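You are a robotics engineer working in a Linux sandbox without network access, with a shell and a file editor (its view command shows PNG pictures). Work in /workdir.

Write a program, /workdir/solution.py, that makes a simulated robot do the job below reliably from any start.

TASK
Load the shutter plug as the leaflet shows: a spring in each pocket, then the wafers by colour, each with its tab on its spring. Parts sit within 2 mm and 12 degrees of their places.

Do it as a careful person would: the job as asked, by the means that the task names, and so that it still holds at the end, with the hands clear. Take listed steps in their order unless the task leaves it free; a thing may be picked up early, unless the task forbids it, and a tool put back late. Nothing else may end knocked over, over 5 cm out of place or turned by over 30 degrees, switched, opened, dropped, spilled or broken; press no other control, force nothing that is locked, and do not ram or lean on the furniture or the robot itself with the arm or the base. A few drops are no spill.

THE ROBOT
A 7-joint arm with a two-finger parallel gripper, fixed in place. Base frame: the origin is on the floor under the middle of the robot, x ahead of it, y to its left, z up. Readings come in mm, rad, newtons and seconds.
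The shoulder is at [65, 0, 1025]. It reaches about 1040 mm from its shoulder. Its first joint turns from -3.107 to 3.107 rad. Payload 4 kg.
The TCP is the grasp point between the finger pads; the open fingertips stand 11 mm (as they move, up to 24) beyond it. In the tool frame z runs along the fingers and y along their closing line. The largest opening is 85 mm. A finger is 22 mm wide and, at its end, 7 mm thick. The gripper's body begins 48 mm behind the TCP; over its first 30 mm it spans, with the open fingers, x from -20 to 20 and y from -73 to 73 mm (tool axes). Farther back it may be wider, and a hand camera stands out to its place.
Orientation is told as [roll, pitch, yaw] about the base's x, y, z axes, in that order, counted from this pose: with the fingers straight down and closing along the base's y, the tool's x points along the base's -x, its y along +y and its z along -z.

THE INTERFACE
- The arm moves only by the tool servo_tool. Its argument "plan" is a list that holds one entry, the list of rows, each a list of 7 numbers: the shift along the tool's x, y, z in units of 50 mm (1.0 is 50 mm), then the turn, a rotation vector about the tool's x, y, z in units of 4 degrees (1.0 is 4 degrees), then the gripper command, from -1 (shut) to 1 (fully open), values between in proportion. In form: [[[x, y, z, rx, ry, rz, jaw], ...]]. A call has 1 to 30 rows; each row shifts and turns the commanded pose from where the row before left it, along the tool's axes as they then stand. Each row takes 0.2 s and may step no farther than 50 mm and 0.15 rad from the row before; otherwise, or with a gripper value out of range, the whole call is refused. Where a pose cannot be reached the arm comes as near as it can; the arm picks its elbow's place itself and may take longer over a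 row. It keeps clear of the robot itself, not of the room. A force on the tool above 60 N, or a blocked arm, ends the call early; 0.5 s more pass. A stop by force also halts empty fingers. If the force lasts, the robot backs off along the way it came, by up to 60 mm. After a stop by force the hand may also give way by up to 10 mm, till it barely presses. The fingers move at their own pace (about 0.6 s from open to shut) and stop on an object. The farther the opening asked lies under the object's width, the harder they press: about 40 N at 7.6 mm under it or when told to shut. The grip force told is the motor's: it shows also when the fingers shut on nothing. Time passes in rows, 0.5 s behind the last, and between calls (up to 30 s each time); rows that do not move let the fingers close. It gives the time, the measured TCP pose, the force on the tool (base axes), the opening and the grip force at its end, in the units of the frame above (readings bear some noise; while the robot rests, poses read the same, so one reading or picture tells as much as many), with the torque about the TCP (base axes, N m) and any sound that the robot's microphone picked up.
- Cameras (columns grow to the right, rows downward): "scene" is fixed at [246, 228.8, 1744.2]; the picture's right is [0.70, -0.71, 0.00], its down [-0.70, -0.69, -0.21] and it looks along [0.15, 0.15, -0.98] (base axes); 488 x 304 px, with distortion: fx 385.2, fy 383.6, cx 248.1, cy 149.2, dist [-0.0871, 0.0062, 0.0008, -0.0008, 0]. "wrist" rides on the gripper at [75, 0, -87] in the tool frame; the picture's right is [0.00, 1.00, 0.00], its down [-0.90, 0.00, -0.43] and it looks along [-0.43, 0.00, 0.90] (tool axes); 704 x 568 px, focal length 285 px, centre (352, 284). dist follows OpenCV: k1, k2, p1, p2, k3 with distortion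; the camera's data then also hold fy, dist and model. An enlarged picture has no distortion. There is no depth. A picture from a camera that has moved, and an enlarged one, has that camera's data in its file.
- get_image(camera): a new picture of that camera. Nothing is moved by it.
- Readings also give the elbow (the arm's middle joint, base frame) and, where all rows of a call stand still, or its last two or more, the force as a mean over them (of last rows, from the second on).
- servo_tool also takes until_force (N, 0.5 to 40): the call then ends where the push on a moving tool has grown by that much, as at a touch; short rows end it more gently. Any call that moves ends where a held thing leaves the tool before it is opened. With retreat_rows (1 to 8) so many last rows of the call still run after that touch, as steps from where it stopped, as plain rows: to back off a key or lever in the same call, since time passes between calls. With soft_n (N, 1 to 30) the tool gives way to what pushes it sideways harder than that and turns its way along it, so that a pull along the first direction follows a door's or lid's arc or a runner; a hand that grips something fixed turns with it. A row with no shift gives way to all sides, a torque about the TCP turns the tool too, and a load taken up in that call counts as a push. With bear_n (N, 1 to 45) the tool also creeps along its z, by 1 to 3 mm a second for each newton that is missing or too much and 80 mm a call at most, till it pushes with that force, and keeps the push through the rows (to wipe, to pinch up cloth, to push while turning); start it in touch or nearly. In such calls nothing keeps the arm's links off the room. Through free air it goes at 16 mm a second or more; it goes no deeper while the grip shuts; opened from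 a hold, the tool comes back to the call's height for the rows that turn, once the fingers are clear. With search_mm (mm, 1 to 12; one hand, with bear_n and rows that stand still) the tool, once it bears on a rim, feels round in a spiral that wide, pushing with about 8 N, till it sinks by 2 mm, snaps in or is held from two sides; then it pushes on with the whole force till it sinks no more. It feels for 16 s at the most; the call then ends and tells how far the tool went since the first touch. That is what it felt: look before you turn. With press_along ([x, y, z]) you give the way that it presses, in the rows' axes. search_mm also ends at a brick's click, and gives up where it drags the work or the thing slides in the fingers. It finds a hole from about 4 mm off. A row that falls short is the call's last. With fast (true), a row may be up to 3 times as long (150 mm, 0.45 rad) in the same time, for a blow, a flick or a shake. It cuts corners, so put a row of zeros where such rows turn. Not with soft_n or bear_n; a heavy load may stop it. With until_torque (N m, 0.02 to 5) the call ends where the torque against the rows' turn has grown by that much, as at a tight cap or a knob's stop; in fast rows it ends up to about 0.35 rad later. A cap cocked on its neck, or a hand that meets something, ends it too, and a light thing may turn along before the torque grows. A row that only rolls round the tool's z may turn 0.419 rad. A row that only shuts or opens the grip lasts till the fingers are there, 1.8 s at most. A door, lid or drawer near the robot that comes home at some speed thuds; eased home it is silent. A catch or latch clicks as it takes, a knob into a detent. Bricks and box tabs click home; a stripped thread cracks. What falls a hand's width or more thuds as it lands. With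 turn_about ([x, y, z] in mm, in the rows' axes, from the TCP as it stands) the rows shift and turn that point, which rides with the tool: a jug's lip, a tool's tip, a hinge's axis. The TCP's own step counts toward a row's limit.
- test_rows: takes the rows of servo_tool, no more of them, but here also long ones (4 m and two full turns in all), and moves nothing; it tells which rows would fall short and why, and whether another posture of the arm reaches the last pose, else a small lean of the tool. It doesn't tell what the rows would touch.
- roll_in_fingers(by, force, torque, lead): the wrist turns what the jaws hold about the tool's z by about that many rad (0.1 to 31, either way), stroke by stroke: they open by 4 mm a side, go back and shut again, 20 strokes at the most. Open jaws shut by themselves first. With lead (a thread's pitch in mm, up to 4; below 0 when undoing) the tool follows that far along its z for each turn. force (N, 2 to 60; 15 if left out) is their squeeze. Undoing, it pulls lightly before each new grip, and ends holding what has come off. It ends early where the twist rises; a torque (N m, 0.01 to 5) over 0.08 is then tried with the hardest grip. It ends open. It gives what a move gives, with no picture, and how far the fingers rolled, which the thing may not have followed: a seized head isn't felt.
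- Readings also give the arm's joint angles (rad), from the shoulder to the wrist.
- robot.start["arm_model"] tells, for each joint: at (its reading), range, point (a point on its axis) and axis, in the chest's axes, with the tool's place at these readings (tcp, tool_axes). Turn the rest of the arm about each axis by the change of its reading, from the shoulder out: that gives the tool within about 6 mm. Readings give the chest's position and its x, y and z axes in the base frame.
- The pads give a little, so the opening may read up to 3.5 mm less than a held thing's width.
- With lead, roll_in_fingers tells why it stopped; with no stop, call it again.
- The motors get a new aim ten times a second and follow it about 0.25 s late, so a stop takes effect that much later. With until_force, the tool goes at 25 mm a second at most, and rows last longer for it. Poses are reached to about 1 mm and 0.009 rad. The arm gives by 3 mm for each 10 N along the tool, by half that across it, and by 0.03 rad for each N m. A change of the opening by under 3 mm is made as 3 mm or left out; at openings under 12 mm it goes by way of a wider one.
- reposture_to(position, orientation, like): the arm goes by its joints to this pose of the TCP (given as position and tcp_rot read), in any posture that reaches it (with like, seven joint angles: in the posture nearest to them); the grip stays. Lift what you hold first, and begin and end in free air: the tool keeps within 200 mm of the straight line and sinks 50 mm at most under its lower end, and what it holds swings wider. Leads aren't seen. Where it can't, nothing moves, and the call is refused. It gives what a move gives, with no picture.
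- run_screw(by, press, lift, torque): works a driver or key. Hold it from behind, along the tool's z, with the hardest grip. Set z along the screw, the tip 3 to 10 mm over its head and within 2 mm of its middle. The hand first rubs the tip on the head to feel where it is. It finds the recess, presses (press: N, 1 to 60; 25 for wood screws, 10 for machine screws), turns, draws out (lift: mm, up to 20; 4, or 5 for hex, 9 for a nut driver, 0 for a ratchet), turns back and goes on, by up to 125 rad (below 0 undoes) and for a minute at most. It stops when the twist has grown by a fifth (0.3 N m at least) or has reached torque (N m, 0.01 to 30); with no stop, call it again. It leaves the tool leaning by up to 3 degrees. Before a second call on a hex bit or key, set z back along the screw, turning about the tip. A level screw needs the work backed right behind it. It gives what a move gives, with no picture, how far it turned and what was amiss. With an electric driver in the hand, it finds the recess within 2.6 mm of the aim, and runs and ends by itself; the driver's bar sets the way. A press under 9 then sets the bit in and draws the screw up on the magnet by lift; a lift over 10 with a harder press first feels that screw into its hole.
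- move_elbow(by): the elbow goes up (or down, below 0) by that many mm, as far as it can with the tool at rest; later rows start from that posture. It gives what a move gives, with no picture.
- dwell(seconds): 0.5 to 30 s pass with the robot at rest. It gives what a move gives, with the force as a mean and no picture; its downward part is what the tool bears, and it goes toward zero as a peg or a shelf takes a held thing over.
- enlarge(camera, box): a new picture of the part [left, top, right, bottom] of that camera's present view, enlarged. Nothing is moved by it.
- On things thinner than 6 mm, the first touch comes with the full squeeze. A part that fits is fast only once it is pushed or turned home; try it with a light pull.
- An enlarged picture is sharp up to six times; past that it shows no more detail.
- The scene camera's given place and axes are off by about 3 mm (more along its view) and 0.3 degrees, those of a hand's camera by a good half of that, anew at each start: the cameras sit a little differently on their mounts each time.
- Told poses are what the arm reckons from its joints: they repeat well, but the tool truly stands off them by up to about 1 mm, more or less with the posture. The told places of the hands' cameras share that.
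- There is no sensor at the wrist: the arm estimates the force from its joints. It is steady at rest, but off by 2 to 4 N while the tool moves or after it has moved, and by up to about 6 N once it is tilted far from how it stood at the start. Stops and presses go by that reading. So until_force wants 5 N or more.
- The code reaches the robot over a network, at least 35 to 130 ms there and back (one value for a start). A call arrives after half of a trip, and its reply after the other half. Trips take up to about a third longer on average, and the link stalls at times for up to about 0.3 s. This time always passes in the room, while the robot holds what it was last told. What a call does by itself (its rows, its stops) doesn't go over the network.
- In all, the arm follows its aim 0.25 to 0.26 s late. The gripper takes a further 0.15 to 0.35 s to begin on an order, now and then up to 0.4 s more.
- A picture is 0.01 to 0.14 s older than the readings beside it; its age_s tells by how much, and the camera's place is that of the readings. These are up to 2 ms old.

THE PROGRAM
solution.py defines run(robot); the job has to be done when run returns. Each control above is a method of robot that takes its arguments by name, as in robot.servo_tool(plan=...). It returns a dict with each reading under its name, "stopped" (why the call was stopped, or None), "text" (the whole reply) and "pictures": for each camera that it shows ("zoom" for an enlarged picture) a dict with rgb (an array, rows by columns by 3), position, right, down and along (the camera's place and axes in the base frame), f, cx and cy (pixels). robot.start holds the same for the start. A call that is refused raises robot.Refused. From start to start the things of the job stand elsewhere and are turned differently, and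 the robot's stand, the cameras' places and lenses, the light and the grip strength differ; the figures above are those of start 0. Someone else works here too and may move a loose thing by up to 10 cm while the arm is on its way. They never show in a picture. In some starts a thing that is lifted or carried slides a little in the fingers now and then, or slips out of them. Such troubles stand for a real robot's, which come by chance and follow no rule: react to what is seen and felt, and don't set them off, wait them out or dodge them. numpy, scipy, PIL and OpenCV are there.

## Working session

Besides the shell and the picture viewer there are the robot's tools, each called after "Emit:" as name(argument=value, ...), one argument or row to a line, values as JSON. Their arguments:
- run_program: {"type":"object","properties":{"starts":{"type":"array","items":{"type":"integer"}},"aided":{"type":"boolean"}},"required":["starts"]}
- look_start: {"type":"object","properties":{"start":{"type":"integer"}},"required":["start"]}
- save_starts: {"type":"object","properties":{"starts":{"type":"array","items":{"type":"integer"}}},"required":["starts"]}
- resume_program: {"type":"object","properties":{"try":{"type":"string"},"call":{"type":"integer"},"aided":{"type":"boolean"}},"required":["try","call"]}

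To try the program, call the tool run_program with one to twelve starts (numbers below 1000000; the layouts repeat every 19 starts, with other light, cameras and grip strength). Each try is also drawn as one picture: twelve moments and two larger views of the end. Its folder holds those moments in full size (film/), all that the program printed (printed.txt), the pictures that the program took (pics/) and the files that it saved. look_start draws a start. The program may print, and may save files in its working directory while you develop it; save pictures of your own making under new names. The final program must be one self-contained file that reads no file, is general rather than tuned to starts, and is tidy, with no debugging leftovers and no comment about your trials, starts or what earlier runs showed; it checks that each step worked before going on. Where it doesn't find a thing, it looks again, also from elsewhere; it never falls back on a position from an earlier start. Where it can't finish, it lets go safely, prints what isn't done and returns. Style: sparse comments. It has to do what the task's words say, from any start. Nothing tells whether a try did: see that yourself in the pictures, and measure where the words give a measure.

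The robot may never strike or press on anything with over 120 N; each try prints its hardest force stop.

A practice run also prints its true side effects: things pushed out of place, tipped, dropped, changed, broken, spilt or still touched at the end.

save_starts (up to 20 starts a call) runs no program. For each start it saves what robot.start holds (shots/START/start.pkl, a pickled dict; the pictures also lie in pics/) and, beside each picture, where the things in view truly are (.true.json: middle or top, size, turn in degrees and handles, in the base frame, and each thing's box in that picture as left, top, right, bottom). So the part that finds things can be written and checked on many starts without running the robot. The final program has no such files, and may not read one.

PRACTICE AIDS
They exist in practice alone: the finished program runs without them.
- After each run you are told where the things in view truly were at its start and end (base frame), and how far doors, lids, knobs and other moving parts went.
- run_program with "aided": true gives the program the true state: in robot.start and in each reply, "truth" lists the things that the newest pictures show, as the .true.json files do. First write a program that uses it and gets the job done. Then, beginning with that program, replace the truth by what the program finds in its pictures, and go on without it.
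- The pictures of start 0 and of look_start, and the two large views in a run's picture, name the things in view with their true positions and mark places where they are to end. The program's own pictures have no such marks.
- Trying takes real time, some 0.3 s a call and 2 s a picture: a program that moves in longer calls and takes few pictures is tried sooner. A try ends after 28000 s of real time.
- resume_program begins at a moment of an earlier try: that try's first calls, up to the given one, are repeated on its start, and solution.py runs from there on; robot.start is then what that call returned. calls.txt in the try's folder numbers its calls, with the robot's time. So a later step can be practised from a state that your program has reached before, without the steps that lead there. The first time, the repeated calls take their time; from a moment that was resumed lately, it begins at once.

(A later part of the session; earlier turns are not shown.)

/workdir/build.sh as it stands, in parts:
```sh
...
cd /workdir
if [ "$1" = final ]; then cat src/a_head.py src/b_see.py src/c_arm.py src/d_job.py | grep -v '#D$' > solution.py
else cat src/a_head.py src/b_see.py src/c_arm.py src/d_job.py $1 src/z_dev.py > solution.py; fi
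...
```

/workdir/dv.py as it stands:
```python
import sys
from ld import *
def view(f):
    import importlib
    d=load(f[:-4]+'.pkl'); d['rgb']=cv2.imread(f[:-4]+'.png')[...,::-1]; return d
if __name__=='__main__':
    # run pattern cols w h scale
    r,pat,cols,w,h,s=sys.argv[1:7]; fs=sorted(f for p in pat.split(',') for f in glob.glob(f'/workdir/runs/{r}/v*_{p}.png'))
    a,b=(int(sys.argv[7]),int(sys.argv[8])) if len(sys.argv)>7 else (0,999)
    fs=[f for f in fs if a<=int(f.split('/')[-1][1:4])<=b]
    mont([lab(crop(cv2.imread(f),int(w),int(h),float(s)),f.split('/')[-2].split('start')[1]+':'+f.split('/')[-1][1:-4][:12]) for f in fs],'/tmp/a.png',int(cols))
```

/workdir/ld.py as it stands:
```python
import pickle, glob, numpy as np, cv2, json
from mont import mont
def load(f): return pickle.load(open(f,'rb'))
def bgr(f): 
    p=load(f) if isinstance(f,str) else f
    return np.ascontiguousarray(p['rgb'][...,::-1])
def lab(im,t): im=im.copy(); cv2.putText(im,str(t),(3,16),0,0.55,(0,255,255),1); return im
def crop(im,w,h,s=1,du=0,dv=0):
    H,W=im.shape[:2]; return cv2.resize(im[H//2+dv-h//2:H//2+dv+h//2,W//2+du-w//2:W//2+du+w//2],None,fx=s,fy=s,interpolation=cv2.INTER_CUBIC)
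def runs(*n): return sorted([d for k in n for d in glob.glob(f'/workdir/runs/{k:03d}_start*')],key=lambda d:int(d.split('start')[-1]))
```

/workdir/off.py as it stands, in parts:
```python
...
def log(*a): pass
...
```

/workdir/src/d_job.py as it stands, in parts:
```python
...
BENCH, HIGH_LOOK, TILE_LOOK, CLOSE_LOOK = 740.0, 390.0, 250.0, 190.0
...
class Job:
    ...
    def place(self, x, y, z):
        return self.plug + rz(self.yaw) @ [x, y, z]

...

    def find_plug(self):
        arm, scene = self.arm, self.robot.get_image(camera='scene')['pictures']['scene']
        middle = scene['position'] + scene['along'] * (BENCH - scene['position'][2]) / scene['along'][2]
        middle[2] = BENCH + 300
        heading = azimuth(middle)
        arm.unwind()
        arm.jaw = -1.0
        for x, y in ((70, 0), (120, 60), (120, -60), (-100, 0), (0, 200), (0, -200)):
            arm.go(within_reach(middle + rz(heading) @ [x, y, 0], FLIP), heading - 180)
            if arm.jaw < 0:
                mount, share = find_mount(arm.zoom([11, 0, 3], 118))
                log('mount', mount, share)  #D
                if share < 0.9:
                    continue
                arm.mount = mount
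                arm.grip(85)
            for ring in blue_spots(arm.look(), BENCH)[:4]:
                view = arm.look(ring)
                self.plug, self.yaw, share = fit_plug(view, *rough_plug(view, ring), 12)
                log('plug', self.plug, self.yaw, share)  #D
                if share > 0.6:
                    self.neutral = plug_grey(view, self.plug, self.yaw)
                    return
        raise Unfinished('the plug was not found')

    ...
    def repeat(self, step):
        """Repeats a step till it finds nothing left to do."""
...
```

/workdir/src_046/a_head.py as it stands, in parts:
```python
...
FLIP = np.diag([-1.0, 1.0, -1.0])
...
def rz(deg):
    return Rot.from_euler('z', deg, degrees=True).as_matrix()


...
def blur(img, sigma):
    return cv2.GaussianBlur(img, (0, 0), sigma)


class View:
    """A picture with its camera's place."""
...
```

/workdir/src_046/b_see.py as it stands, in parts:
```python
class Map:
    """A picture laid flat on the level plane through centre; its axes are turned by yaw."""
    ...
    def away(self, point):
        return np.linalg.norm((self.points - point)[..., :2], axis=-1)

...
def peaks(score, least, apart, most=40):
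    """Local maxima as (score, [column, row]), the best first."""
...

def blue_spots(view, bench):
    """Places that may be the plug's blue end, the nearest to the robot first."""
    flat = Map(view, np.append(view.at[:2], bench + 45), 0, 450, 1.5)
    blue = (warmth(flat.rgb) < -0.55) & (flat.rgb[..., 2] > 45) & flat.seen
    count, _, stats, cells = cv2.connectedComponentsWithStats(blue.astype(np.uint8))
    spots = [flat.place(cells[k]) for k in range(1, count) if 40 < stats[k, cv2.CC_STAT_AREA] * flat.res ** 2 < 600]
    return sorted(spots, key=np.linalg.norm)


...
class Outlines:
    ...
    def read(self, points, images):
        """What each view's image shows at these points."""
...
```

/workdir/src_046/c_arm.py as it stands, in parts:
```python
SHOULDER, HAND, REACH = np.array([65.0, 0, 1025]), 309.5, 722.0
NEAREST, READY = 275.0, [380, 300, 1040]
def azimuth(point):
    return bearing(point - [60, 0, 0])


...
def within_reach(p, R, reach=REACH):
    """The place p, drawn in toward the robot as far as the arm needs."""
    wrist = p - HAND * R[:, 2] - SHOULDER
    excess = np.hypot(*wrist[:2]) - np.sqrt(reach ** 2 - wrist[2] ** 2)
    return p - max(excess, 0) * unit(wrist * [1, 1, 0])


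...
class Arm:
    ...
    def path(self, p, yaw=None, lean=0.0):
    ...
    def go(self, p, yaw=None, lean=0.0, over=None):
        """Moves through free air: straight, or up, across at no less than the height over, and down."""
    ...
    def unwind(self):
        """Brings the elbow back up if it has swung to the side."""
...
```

View /workdir/m.png

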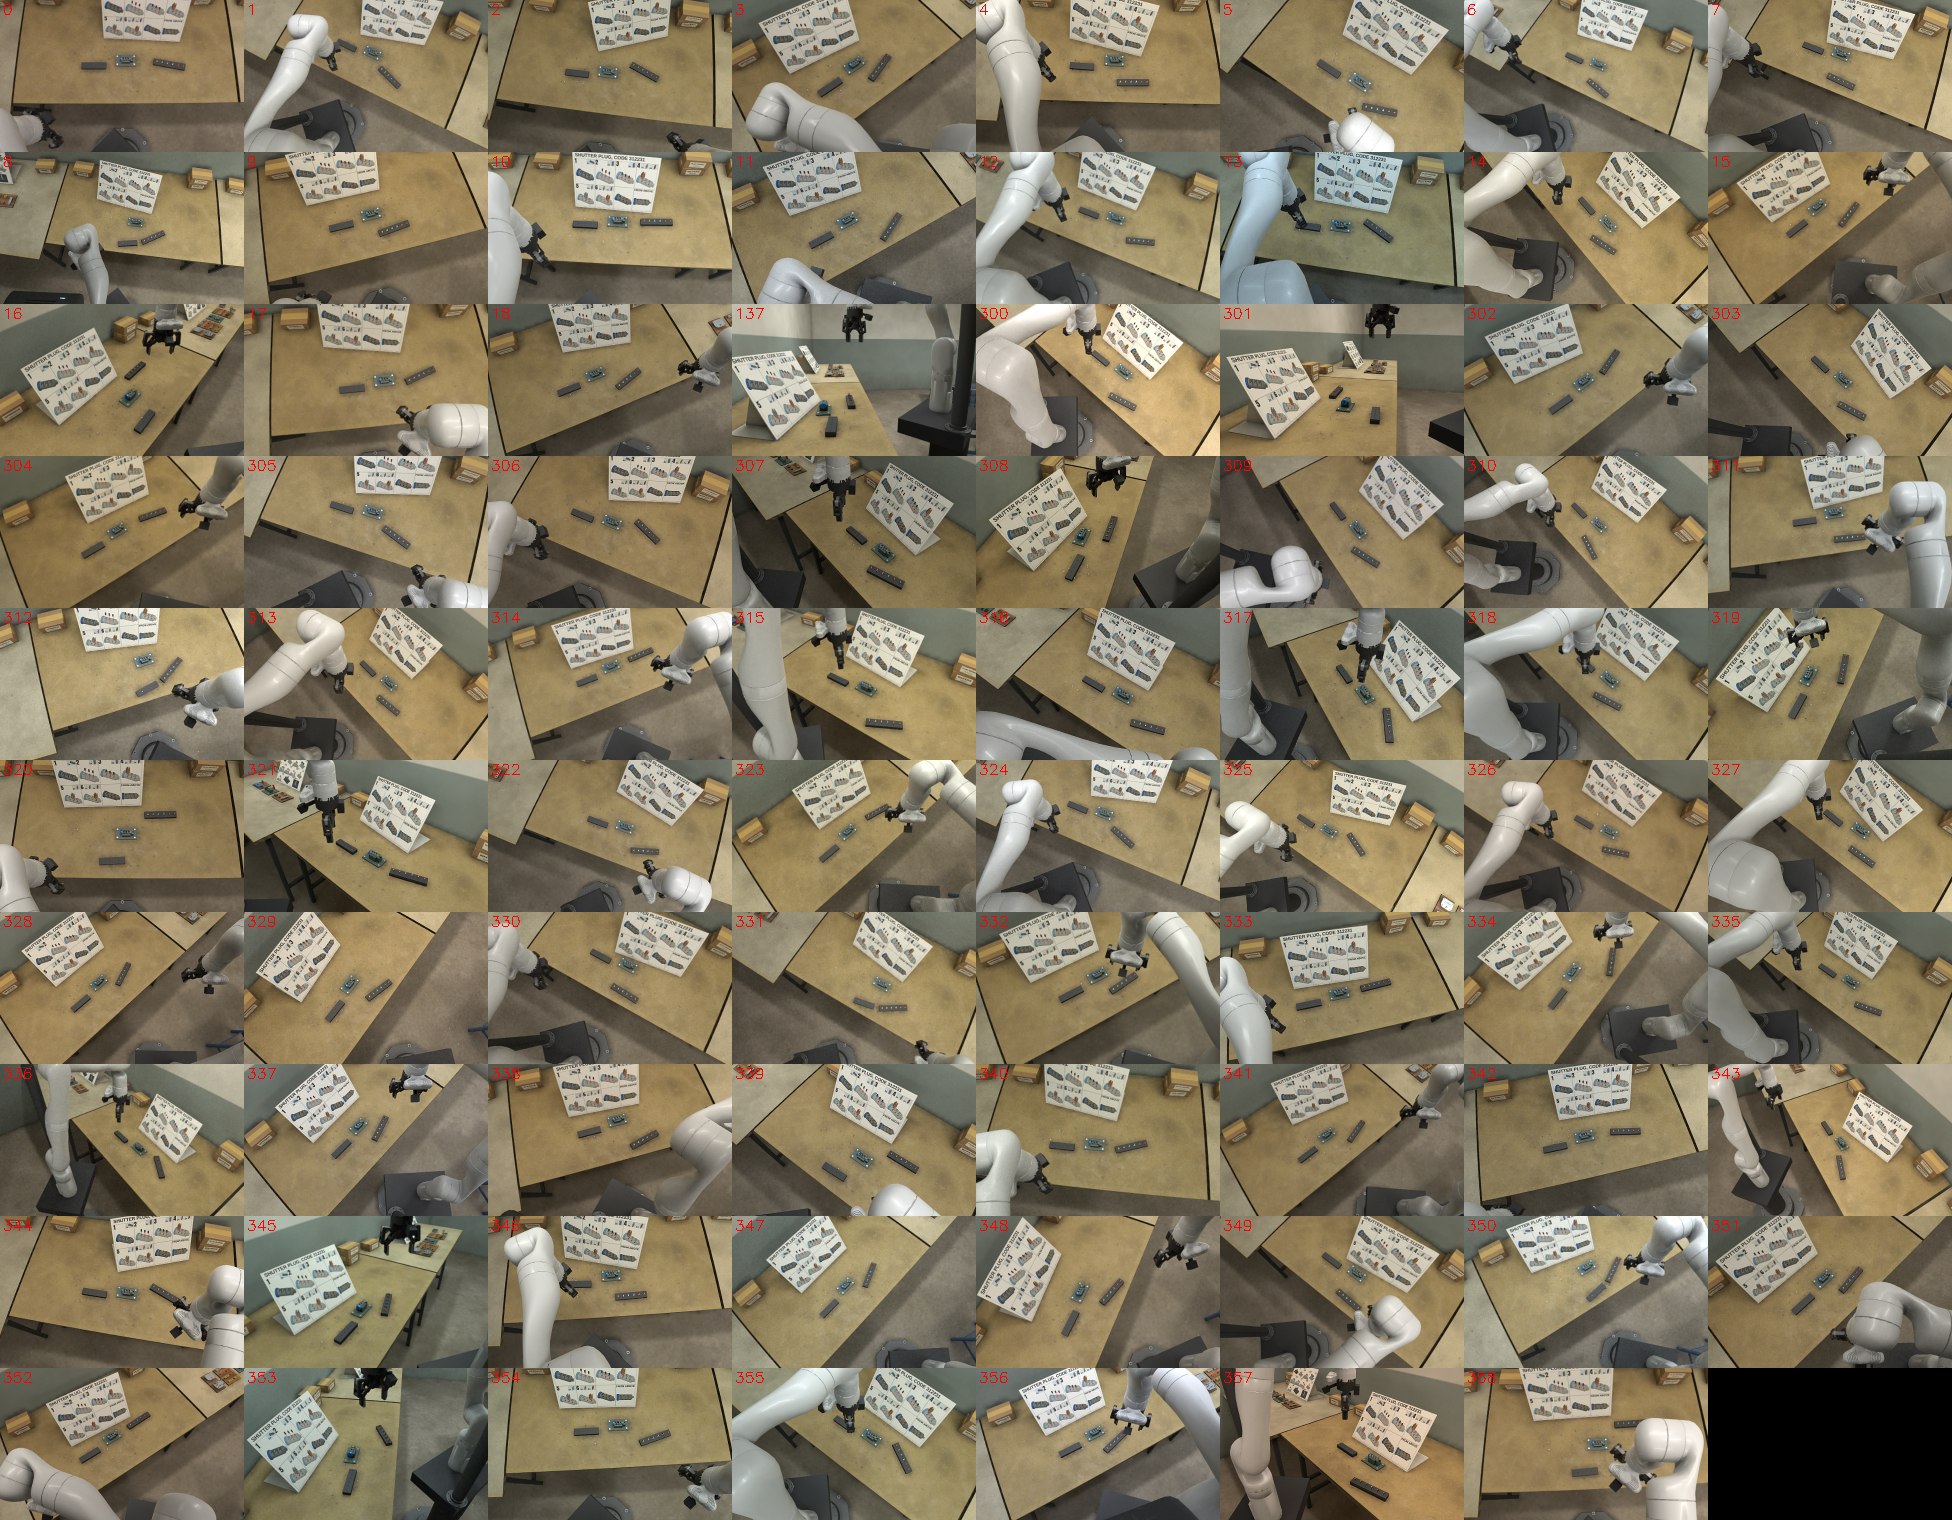

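```bash
cd /workdir && sed -n 1,76p src/b_see.py; sed -n 116,200p src/b_see.py; cat off.py; python3 -c "
import json; print(json.dumps(json.load(open('shots/137/pics/000_scene.true.json')))[:1500])"
```

```text
class Map:
    """A picture laid flat on the level plane through centre; its axes are turned by yaw."""

    def __init__(self, view, centre, yaw, half, res):
        self.centre, self.axes, self.res = np.array(centre, float), rz(yaw)[:, :2], res
        self.mid = np.round(np.broadcast_to(half, 2) / res)
        cols, rows = np.meshgrid(np.arange(2 * self.mid[0] + 1), np.arange(2 * self.mid[1] + 1))
        self.points = self.place(np.stack([cols, rows], -1))
        shrink = res * view.f[0] / np.linalg.norm(self.centre - view.at)
        self.rgb = view.sample(self.points, blur(view.rgb, 0.4 * shrink) if shrink > 1.3 else None)
        self.grey = self.rgb.mean(2)
        self.seen = view.inside(self.points)

    def place(self, cell):
        return self.centre + (np.asarray(cell) - self.mid) * self.res @ self.axes.T

    def away(self, point):
        return np.linalg.norm((self.points - point)[..., :2], axis=-1)

    def disc(self, width):
        return cv2.getStructuringElement(cv2.MORPH_ELLIPSE, (int(width / self.res) | 1,) * 2)

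    def wider_than(self, mask, width):
        return cv2.morphologyEx(mask.astype(np.uint8), cv2.MORPH_OPEN, self.disc(width)) > 0

    def closed(self, mask, width):
        return cv2.morphologyEx(mask.astype(np.uint8), cv2.MORPH_CLOSE, self.disc(width)) > 0

    def broad(self, mask, width):
        """The parts of a mask that are wider than this, with their fringes."""
        return cv2.dilate(self.wider_than(mask, width).astype(np.uint8), self.disc(width / 2)) > 0


def warmth(rgb):
    return np.log((rgb[..., 0] + 4) / (rgb[..., 2] + 4))


def peaks(score, least, apart, most=40):
    """Local maxima as (score, [column, row]), the best first."""
    score, found = score.copy(), []
    while len(found) < most:
        _, top, _, cell = cv2.minMaxLoc(score)
        if top < least:
            break
        found.append((top, np.array(cell, float)))
        cv2.circle(score, cell, int(apart), -1e9, -1)
    return found


def turned(shape, deg, half, res):
    """A square template of shape(x, y), turned by deg."""
    t = np.arange(-round(half / res), round(half / res) + 1) * res
    x, y = np.meshgrid(t, t)
    c, s = np.cos(np.radians(deg)), np.sin(np.radians(deg))
    return shape(c * x + s * y, c * y - s * x).astype(np.float32)


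def best_turn(img, shape, angles, half, res, allowed=None):
    """(score, cell, angle) where the turned template answers most strongly."""
    best = (-np.inf, None, None)
    for deg in angles:
        score = cv2.filter2D(img, -1, turned(shape, deg, half, res), borderType=cv2.BORDER_REPLICATE)
        _, top, _, cell = cv2.minMaxLoc(score, None if allowed is None else allowed.astype(np.uint8))
        if top > best[0]:
            best = (top, np.array(cell, float), deg)
    return best


def contrast(inner, outer):
    """A template that gives the mean over inner less the mean over the rest of outer."""
    rest = outer & ~inner
    return inner / inner.sum() - rest / rest.sum()


class Wood:
    """Tells the bench top from the things on it by its colour."""

    def __init__(self, rgb, neutral):
        self.neutral, warm = neutral, warmth(rgb)
        wood = warm > np.percentile(warm, 70) - 0.2
        self.warm, self.grey = np.median(warm[wood]), np.median(rgb.mean(-1)[wood])

    def level(self, flat):
        """The bench's brightness in this picture."""
        wood = (abs(warmth(flat.rgb) - self.warm) < 0.15) & (flat.grey > 0.5 * self.grey) & flat.seen
        return np.median(flat.grey[wood]) if wood.mean() > 0.03 else self.grey

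    def other(self, flat):
        rgb = blur(flat.rgb, 0.8)
        return ((warmth(rgb) < self.warm - 0.27) | (rgb.mean(2) < 0.4 * self.level(flat))) & flat.seen

    def dark(self, flat):
        return self.other(flat) & (flat.grey < 0.85 * self.level(flat))

    def metal(self, flat):
        """From 0 to 1, how much each cell looks like copper, brass or lit steel."""
        rgb, level = blur(flat.rgb, 0.7), self.level(flat)
        grey, warm = rgb.mean(2), warmth(rgb) - self.warm
        around = np.maximum(cv2.medianBlur(grey.astype(np.uint8), int(32 / flat.res) | 1), level)
        green = np.log((rgb[..., 1] + 4) / (rgb[..., 0] + 4) * self.neutral[0] / self.neutral[1])
        lit = np.maximum((grey / level - 0.8) / 0.2, np.where(flat.broad(warm < -0.2, 9), 0.35, 1))
        steel = np.minimum.reduce([(-warm - 0.1) / 0.2, lit, (0.1 - green) / 0.04])
        steel *= ~flat.broad((warm < -0.2) & (lit > 0.35), 9)
        bright = np.minimum((grey / around - 1.13) / 0.14, (0.2 - green) / 0.04)
        return np.maximum.reduce([(warm - 0.2) / 0.15, steel, bright]).clip(0, 1).astype(np.float32) * flat.seen

    def paper(self, flat):
        paper = (warmth(flat.rgb) < self.warm - 0.2) & (flat.grey > 1.15 * self.level(flat)) & flat.seen
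        return flat.wider_than(paper, 13)


def wire(flat, wood):
    """How much each cell stands out as fine bright wire."""
    return cv2.morphologyEx(blur(flat.rgb[..., 2], 0.6), cv2.MORPH_TOPHAT, flat.disc(1.7)) / wood.grey


def glints(flat, wood):
    return blur(wire(flat, wood), 1.3 / flat.res) / 0.04


def patches(flat, wood):
    metal = wood.metal(flat) > 0.7
    return blur(np.float32(metal & ~flat.broad(metal, 7.5)), 3.5 / flat.res) / 0.12


def spots_in(view, bench, wood, sign, apart):
    """Places on the bench, away from the leaflet, where the sign of a part reaches 1."""
    middle = view.lift(view.at + view.ray(np.array(view.grey.shape[::-1]) / 2), bench + 8)
    flat = Map(view, middle, 0, 0.68 * (view.at[2] - bench) * 704 / view.f[0], 0.33)
    score, paper = sign(flat, wood) * view.inside(flat.points, 8), wood.paper(flat)
    spots = [flat.place(cell) for _, cell in peaks(score, 1, apart / flat.res, 25)]
    return [spot for spot in spots if paper[(flat.away(spot) < 35) & flat.seen].mean() < 0.08]


def ring_at(view, near, reach):
    """Centre of the coil seen end-on at the height of near, and how clearly it shows."""
    flat = Map(view, near, 0, reach + 4, 0.08)
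    img = np.log(blur(flat.rgb[..., 2], 0.8) + 12)
    shape = lambda x, y: contrast(abs(np.hypot(x, y) - 1.8) < 0.27, abs(np.hypot(x, y) - 1.8) < 0.85)
    _, cell, _ = best_turn(img, shape, [0], 2.8, flat.res, flat.away(near) < reach)
    a = np.radians(np.arange(0, 360, 10))
    band = lambda *radii: np.mean([map_coordinates(img, cell[::-1, None] + r / flat.res * np.array(
        [np.sin(a), np.cos(a)]), order=1) for r in radii], axis=0)
    rise = band(1.65, 1.8, 1.95) - (band(0.9, 1.1) + band(2.4, 2.6)) / 2
    return flat.place(cell), np.percentile(rise, 25)


def coil_at(view, near, reach, wood, ignore=()):
    """Centre and yaw of a spring that lies on its side, and how clearly it shows."""
    flat = Map(view, near, 0, reach + 9, 0.15)
    fine = wire(flat, wood).clip(0, 0.2)
    for point in ignore:
        fine[flat.away(view.lift(point, near[2])) < 2.8] = 0
    shape = lambda x, y: contrast((abs(x) < 5.5) & (abs(y) < 2.1), (abs(x) < 7.5) & (abs(y) < 4.1))
    score, cell, yaw = best_turn(fine, shape, range(0, 180, 3), 8.6, flat.res, flat.away(near) < reach)
    return flat.place(cell), yaw, score


def spring_at(view, floor, reach, wood):
import glob, re, os, sys, numpy as np
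def log(*a): pass
def tag(*a): pass
exec(''.join(open(f'/workdir/src/{n}.py').read() for n in ('a_head','b_see','c_arm','d_job')))
from ld import *
import dv
np.set_printoptions(suppress=True,precision=2,linewidth=200,legacy='1.25')
def V(f):
    d=dv.view(f); v=View(d,d['at'],d['axes']); v.d=d; return v
def mid(v,z): return v.lift(v.at+v.ray([352,284]),z)
def nums(l): return [float(x) for x in re.findall(r'-?\d+\.?\d*(?:e-?\d+)?',l)]
def job_of(d):
    L=open(d+'/log.txt').read().split('\n')
    j=Job.__new__(Job); j.chance=np.random.default_rng(0); j.misses=0; j.spots=[]; j.awkward=[]; j.rack=None; j.open=list(range(6))
    k=[i for i,l in enumerate(L) if l.startswith('plug ') and nums(l)[-1]>.6][0]
    n=nums(L[k]); name=re.search(r'v\d+_\w+',L[k-1]).group()
    j.neutral=plug_grey(V(f'{d}/{name}.png'),np.array(n[:3]),n[3])
    f=[nums(l) for l in L if l.startswith('fit')][:2]; f=np.mean(f,0); j.plug,j.yaw=f[:3],f[3]; j.bench=j.plug[2]-36
    v=V(sorted(glob.glob(d+'/*_over.png'))[0]); flat=Map(v,j.place(0,0,-36),j.yaw,(420,260),1.5)
    j.wood=Wood(flat.rgb[flat.away(j.place(0,-60,0))<130],j.neutral); j.leaflet_room=room_map(flat,leaflet_area(flat,j.wood)); j.front=front_edge(flat)
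    j.log=L; j.cradle=j.plug.copy(); j.seated=set()
    return j
def triples(d):
    fs=sorted(glob.glob(d+'/*_three.png'))
    return [fs[k:k+3] for k in range(0,len(fs)-2,3)]
{"time_s": 0.0, "things": [{"name": "wafer spring", "centre": [254.0, 471.0, 746.0], "size": [4.0, 4.0, 11.0], "yaw": 26.0, "tilt": 0, "foot_top_z": [740.0, 751.0]}, {"name": "copper wafer", "centre": [494.0, 148.0, 763.0], "size": [2.0, 14.0, 22.0], "yaw": -44.0, "tilt": 0, "foot_top_z": [752.0, 774.0]}, {"name": "wafer spring", "centre": [305.0, 504.0, 746.0], "size": [4.0, 4.0, 11.0], "yaw": -91.0, "tilt": 0, "foot_top_z": [740.0, 751.0]}, {"name": "steel wafer", "centre": [453.0, 187.0, 763.0], "size": [2.0, 14.0, 22.0], "yaw": -44.0, "tilt": 0, "foot_top_z": [752.0, 774.0]}, {"name": "wafer spring", "centre": [250.0, 409.0, 746.0], "size": [4.0, 4.0, 11.0], "yaw": 146.0, "tilt": 0, "foot_top_z": [740.0, 751.0]}, {"name": "steel wafer", "centre": [433.0, 206.0, 763.0], "size": [2.0, 14.0, 22.0], "yaw": -44.0, "tilt": 0, "foot_top_z": [752.0, 774.0]}, {"name": "wafer spring", "centre": [286.0, 396.0, 746.0], "size": [4.0, 4.0, 11.0], "yaw": 99.0, "tilt": 0, "foot_top_z": [740.0, 751.0]}, {"name": "copper wafer", "centre": [474.0, 167.0, 763.0], "size": [2.0, 14.0, 22.0], "yaw": -44.0, "tilt": 0, "foot_top_z": [752.0, 774.0]}, {"name": "wafer holder", "centre": [442.0, 195.0, 749.0], "size": [172.0, 36.0, 19.0], "yaw": -44.0, "tilt": 0, "foot_top_z": [740.0, 759.0], "box": [227, 182, 247, 211]}, {"name": "shutter plug", "centre": [460.0, 354.0, 776.0], "size": [59.0, 26.0, 26.0], "yaw": -45.0, "tilt": 0, "foot_top_z": [763.0, 789.0], "box": [177, 192, 189, 209]}, {"name": "
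```

```bash
cd /workdir && cat > t_cam2.py <<'E'
import sys; sys.path.insert(0,'/workdir')
from off import *
import pickle, json
ds = sorted(glob.glob('shots/*'), key=lambda d: int(d.split('/')[-1]))
plugs = {}
for d in ds:
    for c in ('scene','wrist'):
        for t in json.load(open(d + f'/pics/000_{c}.true.json'))['things']:
            if t['name'] == 'shutter plug': plugs.setdefault(int(d.split('/')[-1]) % 19, {})[d] = t['centre'][:2]
for k in sorted(plugs): print(k, list(plugs[k].values()))
def hints(pic):
    view = View(pic, pic['position'], np.transpose([pic['right'], pic['down'], pic['along']]))
    flat = Map(view, [60, 0, BENCH + 15], 0, 900, 5)
    green = np.log((flat.rgb[..., 1] + 4) / (flat.rgb[..., 0] + 4))
    score = (blur(green, 3) - cv2.medianBlur(np.uint8(green.clip(-1,1)*100+128), 31) / 100 + 1.28) * flat.seen * (abs(flat.away(flat.centre) - 580) < 230)
    return [(round(s, 2), flat.place(c)) for s, c in peaks(score, 0.02, 30, 3)]
for d in ds:
    s = pickle.load(open(d + '/start.pkl', 'rb'))
    k = int(d.split('/')[-1]) % 19
    true = np.array(plugs[k].get(d, list(plugs[k].values())[0])) if k in plugs else None
    h = hints(s['pictures']['scene'])
    print(d, true, [(sc, round(np.linalg.norm(p[:2] - true)) if true is not None else p[:2].round()) for sc, p in h])
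E
python3 t_cam2.py
```

```text
0 [[460.0, 424.0]]
1 [[460.0, 424.0], [460.0, 424.0]]
2 [[495.0, 460.0], [495.0, 460.0], [495.0, 460.0]]
3 [[530.0, 354.0], [530.0, 354.0], [530.0, 354.0]]
4 [[460.0, 354.0], [460.0, 354.0], [460.0, 354.0], [460.0, 354.0], [460.0, 354.0]]
5 [[566.0, 460.0], [566.0, 460.0]]
6 [[601.0, 354.0]]
7 [[495.0, 460.0], [495.0, 460.0]]
8 [[530.0, 495.0], [530.0, 495.0]]
9 [[495.0, 460.0], [495.0, 460.0]]
10 [[495.0, 389.0], [495.0, 389.0]]
11 [[424.0, 389.0], [424.0, 389.0], [424.0, 389.0]]
12 [[530.0, 354.0], [530.0, 354.0]]
13 [[424.0, 389.0], [424.0, 389.0], [424.0, 389.0], [424.0, 389.0]]
14 [[460.0, 354.0], [460.0, 354.0], [460.0, 354.0], [460.0, 354.0]]
15 [[460.0, 354.0], [460.0, 354.0], [460.0, 354.0], [460.0, 354.0]]
16 [[460.0, 424.0], [460.0, 424.0], [460.0, 424.0], [460.0, 424.0]]
17 [[530.0, 424.0], [530.0, 424.0], [530.0, 424.0], [530.0, 424.0]]
18 [[460.0, 495.0]]
shots/0 [460. 424.] [(0.25, 30), (0.11, 208), (0.11, 189)]
shots/1 [460. 424.] [(0.24, 33), (0.1, 183), (0.1, 187)]
shots/2 [495. 460.] [(0.25, 29), (0.12, 171), (0.11, 182)]
shots/3 [530. 354.] [(0.34, 16), (0.12, 188), (0.12, 435)]
shots/4 [460. 354.] [(0.26, 27), (0.11, 193), (0.1, 293)]
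shots/5 [566. 460.] [(0.23, 33), (0.11, 184), (0.1, 163)]
shots/6 [601. 354.] [(0.23, 26), (0.11, 182), (0.1, 168)]
shots/7 [495. 460.] [(0.21, 15), (0.11, 193), (0.09, 512)]
shots/8 [530. 495.] [(0.26, 18), (0.11, 678), (0.1, 171)]
shots/9 [495. 460.] [(0.27, 21), (0.11, 176), (0.1, 145)]
shots/10 [495. 389.] [(0.26, 27), (0.11, 178), (0.11, 204)]
shots/11 [424. 389.] [(0.28, 18), (0.11, 173), (0.11, 241)]
shots/12 [530. 354.] [(0.25, 26), (0.12, 195), (0.11, 347)]
shots/13 [424. 389.] [(0.28, 21), (0.14, 200), (0.13, 198)]
shots/14 [460. 354.] [(0.23, 22), (0.1, 173), (0.1, 135)]
shots/15 [460. 354.] [(0.27, 26), (0.1, 286), (0.1, 191)]
shots/16 [460. 424.] [(0.49, 12), (0.12, 154), (0.12, 220)]
shots/17 [530. 424.] [(0.25, 22), (0.11, 177), (0.1, 194)]
shots/18 [460. 495.] [(0.27, 25), (0.11, 176), (0.1, 190)]
shots/137 [460. 354.] [(0.58, 42), (0.12, 203), (0.1, 576)]
shots/300 [460. 354.] [(0.23, 27), (0.11, 164), (0.11, 465)]
shots/301 [460. 424.] [(0.74, 44), (0.11, 163), (0.09, 256)]
shots/302 [530. 424.] [(0.3, 34), (0.11, 180), (0.11, 187)]
shots/303 [460. 495.] [(0.25, 32), (0.12, 187), (0.1, 187)]
shots/304 [460. 424.] [(0.27, 19), (0.11, 174), (0.11, 184)]
shots/305 [460. 424.] [(0.24, 30), (0.11, 180), (0.1, 181)]
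shots/306 [495. 460.] [(0.25, 28), (0.12, 160), (0.11, 197)]
shots/307 [530. 354.] [(0.28, 21), (0.13, 145), (0.12, 447)]
shots/308 [460. 354.] [(0.5, 19), (0.11, 169), (0.11, 277)]
shots/309 [566. 460.] [(0.23, 26), (0.11, 177), (0.1, 164)]
shots/310 [601. 354.] [(0.22, 19), (0.1, 189), (0.1, 284)]
shots/311 [495. 460.] [(0.22, 14), (0.12, 175), (0.1, 166)]
shots/312 [530. 495.] [(0.28, 21), (0.1, 166), (0.09, 169)]
shots/313 [495. 460.] [(0.23, 25), (0.1, 176), (0.09, 141)]
shots/314 [495. 389.] [(0.26, 16), (0.11, 167), (0.1, 215)]
shots/315 [424. 389.] [(0.26, 22), (0.12, 165), (0.11, 232)]
shots/316 [530. 354.] [(0.27, 15), (0.12, 170), (0.11, 508)]
shots/317 [424. 389.] [(0.26, 33), (0.13, 387), (0.13, 176)]
shots/318 [460. 354.] [(0.24, 33), (0.12, 344), (0.1, 184)]
shots/319 [460. 354.] [(0.34, 26), (0.11, 281), (0.11, 198)]
shots/320 [460. 424.] [(0.25, 29), (0.11, 207), (0.1, 166)]
shots/321 [530. 424.] [(0.28, 15), (0.12, 152), (0.12, 187)]
shots/322 [460. 495.] [(0.24, 25), (0.11, 180), (0.09, 193)]
shots/323 [460. 424.] [(0.26, 22), (0.11, 181), (0.1, 190)]
shots/324 [460. 424.] [(0.24, 29), (0.11, 184), (0.1, 183)]
shots/325 [495. 460.] [(0.23, 29), (0.11, 187), (0.11, 153)]
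shots/326 [530. 354.] [(0.24, 23), (0.11, 174), (0.1, 139)]
shots/327 [460. 354.] [(0.25, 26), (0.11, 192), (0.1, 156)]
shots/328 [566. 460.] [(0.28, 23), (0.14, 890), (0.11, 183)]
shots/329 [601. 354.] [(0.3, 26), (0.18, 767), (0.11, 201)]
shots/330 [495. 460.] [(0.2, 7), (0.11, 193), (0.09, 171)]
shots/331 [530. 495.] [(0.22, 32), (0.1, 183), (0.1, 166)]
shots/332 [495. 460.] [(0.29, 25), (0.12, 204), (0.11, 160)]
shots/333 [495. 389.] [(0.26, 27), (0.12, 181), (0.12, 211)]
shots/334 [424. 389.] [(0.26, 25), (0.11, 179), (0.11, 318)]
shots/335 [530. 354.] [(0.25, 26), (0.12, 181), (0.1, 206)]
shots/336 [424. 389.] [(0.28, 20), (0.12, 191), (0.12, 461)]
shots/337 [460. 354.] [(0.31, 12), (0.12, 281), (0.11, 184)]
shots/338 [460. 354.] [(0.28, 19), (0.11, 201), (0.1, 199)]
shots/339 [460. 424.] [(0.25, 33), (0.11, 196), (0.11, 164)]
shots/340 [530. 424.] [(0.24, 29), (0.11, 180), (0.1, 190)]
shots/341 [460. 495.] [(0.29, 25), (0.11, 180), (0.1, 195)]
shots/342 [460. 424.] [(0.27, 26), (0.11, 180), (0.11, 237)]
shots/343 [460. 424.] [(0.24, 26), (0.11, 149), (0.1, 183)]
shots/344 [495. 460.] [(0.26, 25), (0.11, 162), (0.11, 180)]
shots/345 [530. 354.] [(0.57, 5), (0.13, 157), (0.11, 155)]
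shots/346 [460. 354.] [(0.27, 22), (0.11, 160), (0.11, 182)]
shots/347 [566. 460.] [(0.28, 23), (0.1, 188), (0.1, 171)]
shots/348 [601. 354.] [(0.33, 16), (0.11, 178), (0.1, 278)]
shots/349 [495. 460.] [(0.19, 25), (0.11, 180), (0.09, 470)]
shots/350 [530. 495.] [(0.26, 18), (0.1, 167), (0.1, 171)]
shots/351 [495. 460.] [(0.32, 25), (0.11, 150), (0.11, 207)]
shots/352 [495. 389.] [(0.29, 23), (0.11, 828), (0.11, 212)]
shots/353 [424. 389.] [(0.65, 6), (0.12, 148), (0.11, 254)]
shots/354 [530. 354.] [(0.28, 26), (0.11, 180), (0.11, 208)]
shots/355 [424. 389.] [(0.25, 25), (0.11, 198), (0.11, 176)]
shots/356 [460. 354.] [(0.29, 19), (0.12, 187), (0.1, 135)]
shots/357 [460. 354.] [(0.27, 24), (0.12, 182), (0.12, 166)]
shots/358 [460. 424.] [(0.26, 26), (0.1, 157), (0.1, 188)]
```

```bash
cd /workdir && for d in runs/046_* runs/042_*; do echo $d $(grep -E '^mount|^front' $d/log.txt | tr '\n' ' '); done
```

```text
runs/046_start132 mount [ 72.39 -1.39 -85.14] 1.0 front -228.0
runs/046_start133 mount [ 75.05 1.28 -87.77] 1.0 front -229.5
runs/046_start134 mount [ 76.29 -1.03 -88.66] 1.0 front -229.5
runs/046_start135 mount [ 73.36 -0.03 -87.74] 1.0 front -228.0
runs/046_start136 mount [ 73.49 0.84 -87.51] 1.0 front -228.0
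runs/046_start137 mount [ 75.33 1.99 -87.52] 0.8 mount [ 75.82 2.01 -88.07] 0.888235294117647 mount [ 72.86 1.92 -84.67] 0.8588235294117647 mount [ 75.2 1.99 -87.36] 0.8058823529411765 mount [ 75.85 2.01 -88.11] 0.9117647058823529
runs/046_start138 mount [ 76.9 -0.17 -87.6 ] 1.0 front -231.0
runs/046_start139 mount [ 75.67 -2.3 -89.29] 1.0 front -228.0
runs/046_start140 mount [ 76.92 -1.17 -89.06] 1.0 front -229.5
runs/046_start141 mount [ 78.52 -0.16 -90.37] 1.0 front -229.5
runs/046_start142 mount [ 75.71 -0.82 -88.47] 1.0 front -229.5
runs/046_start143 mount [ 76.47 0.37 -84.9 ] 1.0 front -228.0
runs/042_start120 mount [ 77.08 -0.08 -87.59] 1.0 front -229.5
runs/042_start121 mount [ 76.38 0.32 -86.34] 1.0 front -229.5
runs/042_start122 mount [ 75.91 -0.31 -89.48] 1.0 front -229.5
runs/042_start123 mount [ 72.97 -0.32 -85.45] 1.0 front -228.0
runs/042_start124 mount [ 73.72 0.16 -85.77] 1.0 front -229.5
runs/042_start125 mount [ 76.1 -3.05 -87.65] 1.0 front -229.5
runs/042_start126 mount [ 75.26 -0.45 -91.18] 1.0 front -228.0
runs/042_start127 mount [ 74.85 1.13 -87.93] 1.0 front -229.5
runs/042_start128 mount [ 72.53 2.48 -85.22] 1.0 front -229.5
runs/042_start129 mount [ 76.68 1.09 -89.44] 1.0 front -228.0
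runs/042_start130 mount [ 73.85 0.41 -87.89] 1.0 front -228.0
runs/042_start131 mount [ 74.94 0.99 -89.02] 1.0 front -228.0
```

```bash
cd /workdir && python3 - <<'E'
import re
p='src/b_see.py'; s=open(p).read()
s=s.replace('''def blue_spots(view, bench):
''','''def cradle_spots(pic, bench):
    """Places within reach where the fixed camera shows a small thing of the cradle's green, the clearest first."""
    view = View(pic, pic['position'], np.transpose([pic['right'], pic['down'], pic['along']]))
    flat = Map(view, [0, 0, bench + 15], 0, 950, 5)
    green = np.uint8(128 + 100 * np.log((flat.rgb[..., 1] + 4) / (flat.rgb[..., 0] + 4)).clip(-1, 1))
    score = (blur(np.float32(green), 3) - cv2.medianBlur(green, 31)) * flat.seen
    return [flat.place(cell) for _, cell in peaks(score * (abs(flat.away(flat.centre) - 640) < 240), 14, 30, 2)]


def blue_spots(view, bench):
''')
open(p,'w').write(s)
p='src/d_job.py'; s=open(p).read()
old=s[s.index('    def find_plug(self):'):s.index('            if arm.jaw < 0:')]
new='''    def find_plug(self):
        arm = self.arm
        spots = cradle_spots(self.robot.get_image(camera='scene')['pictures']['scene'], BENCH)
        places = [spot + rz(azimuth(spot)) @ [x, y, 0] for spot in spots for x, y in ((40, 0), (90, 60), (90, -60))]
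        places += [SHOULDER + rz(azimuth(arm.p) + turn) @ [600, 0, 0] for turn in (0, 35, 70, -35, -70)]
        arm.unwind()
        arm.jaw = -1.0
        for place in places:
            arm.go(within_reach(np.append(place[:2], READY[2]), FLIP), azimuth(place) - 180)
'''
s=s.replace(old,new)
open(p,'w').write(s)
E
cat >> t_cam2.py <<'E'
print('----')
for d in ds:
    s = pickle.load(open(d + '/start.pkl', 'rb'))
    k = int(d.split('/')[-1]) % 19
    true = np.array(list(plugs[k].values())[0])
    print(d.split('/')[1], [round(np.linalg.norm(p[:2] - true)) for p in cradle_spots(s['pictures']['scene'], BENCH)], end='; ')
E
python3 t_cam2.py | sed -n '/----/,$p'
cat > src/x_test.py <<'E'


def _work(self):
    self.repeat(self.get_bearings)
    print('plug at', self.plug, self.yaw, file=sys.__stdout__)
    log('PLUG', self.plug, self.yaw)
Job.work = _work
E
./build.sh src/x_test.py
```

```text
----
0 [30]; 1 [33]; 2 [29]; 3 [16]; 4 [27]; 5 [33]; 6 [26]; 7 [15]; 8 [18]; 9 [21]; 10 [27]; 11 [18]; 12 [26]; 13 [21]; 14 [22]; 15 [26]; 16 [12]; 17 [22]; 18 [25]; 137 [42]; 300 [27]; 301 [44]; 302 [34]; 303 [32]; 304 [19]; 305 [30]; 306 [28]; 307 [21]; 308 [17]; 309 [26]; 310 [19]; 311 [14]; 312 [21]; 313 [25]; 314 [16]; 315 [22]; 316 [15]; 317 [33]; 318 [33]; 319 [26]; 320 [29]; 321 [15]; 322 [25]; 323 [22]; 324 [29]; 325 [29]; 326 [23]; 327 [26]; 328 [23]; 329 [26, 767]; 330 [7]; 331 [32]; 332 [25]; 333 [21]; 334 [25]; 335 [26]; 336 [20]; 337 [12]; 338 [19]; 339 [33]; 340 [29]; 341 [25]; 342 [26]; 343 [26]; 344 [25]; 345 [5]; 346 [22]; 347 [23]; 348 [16]; 349 [25]; 350 [18]; 351 [25]; 352 [23]; 353 [6]; 354 [26]; 355 [25]; 356 [19]; 357 [24]; 358 [26]; 1769 solution.py
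```

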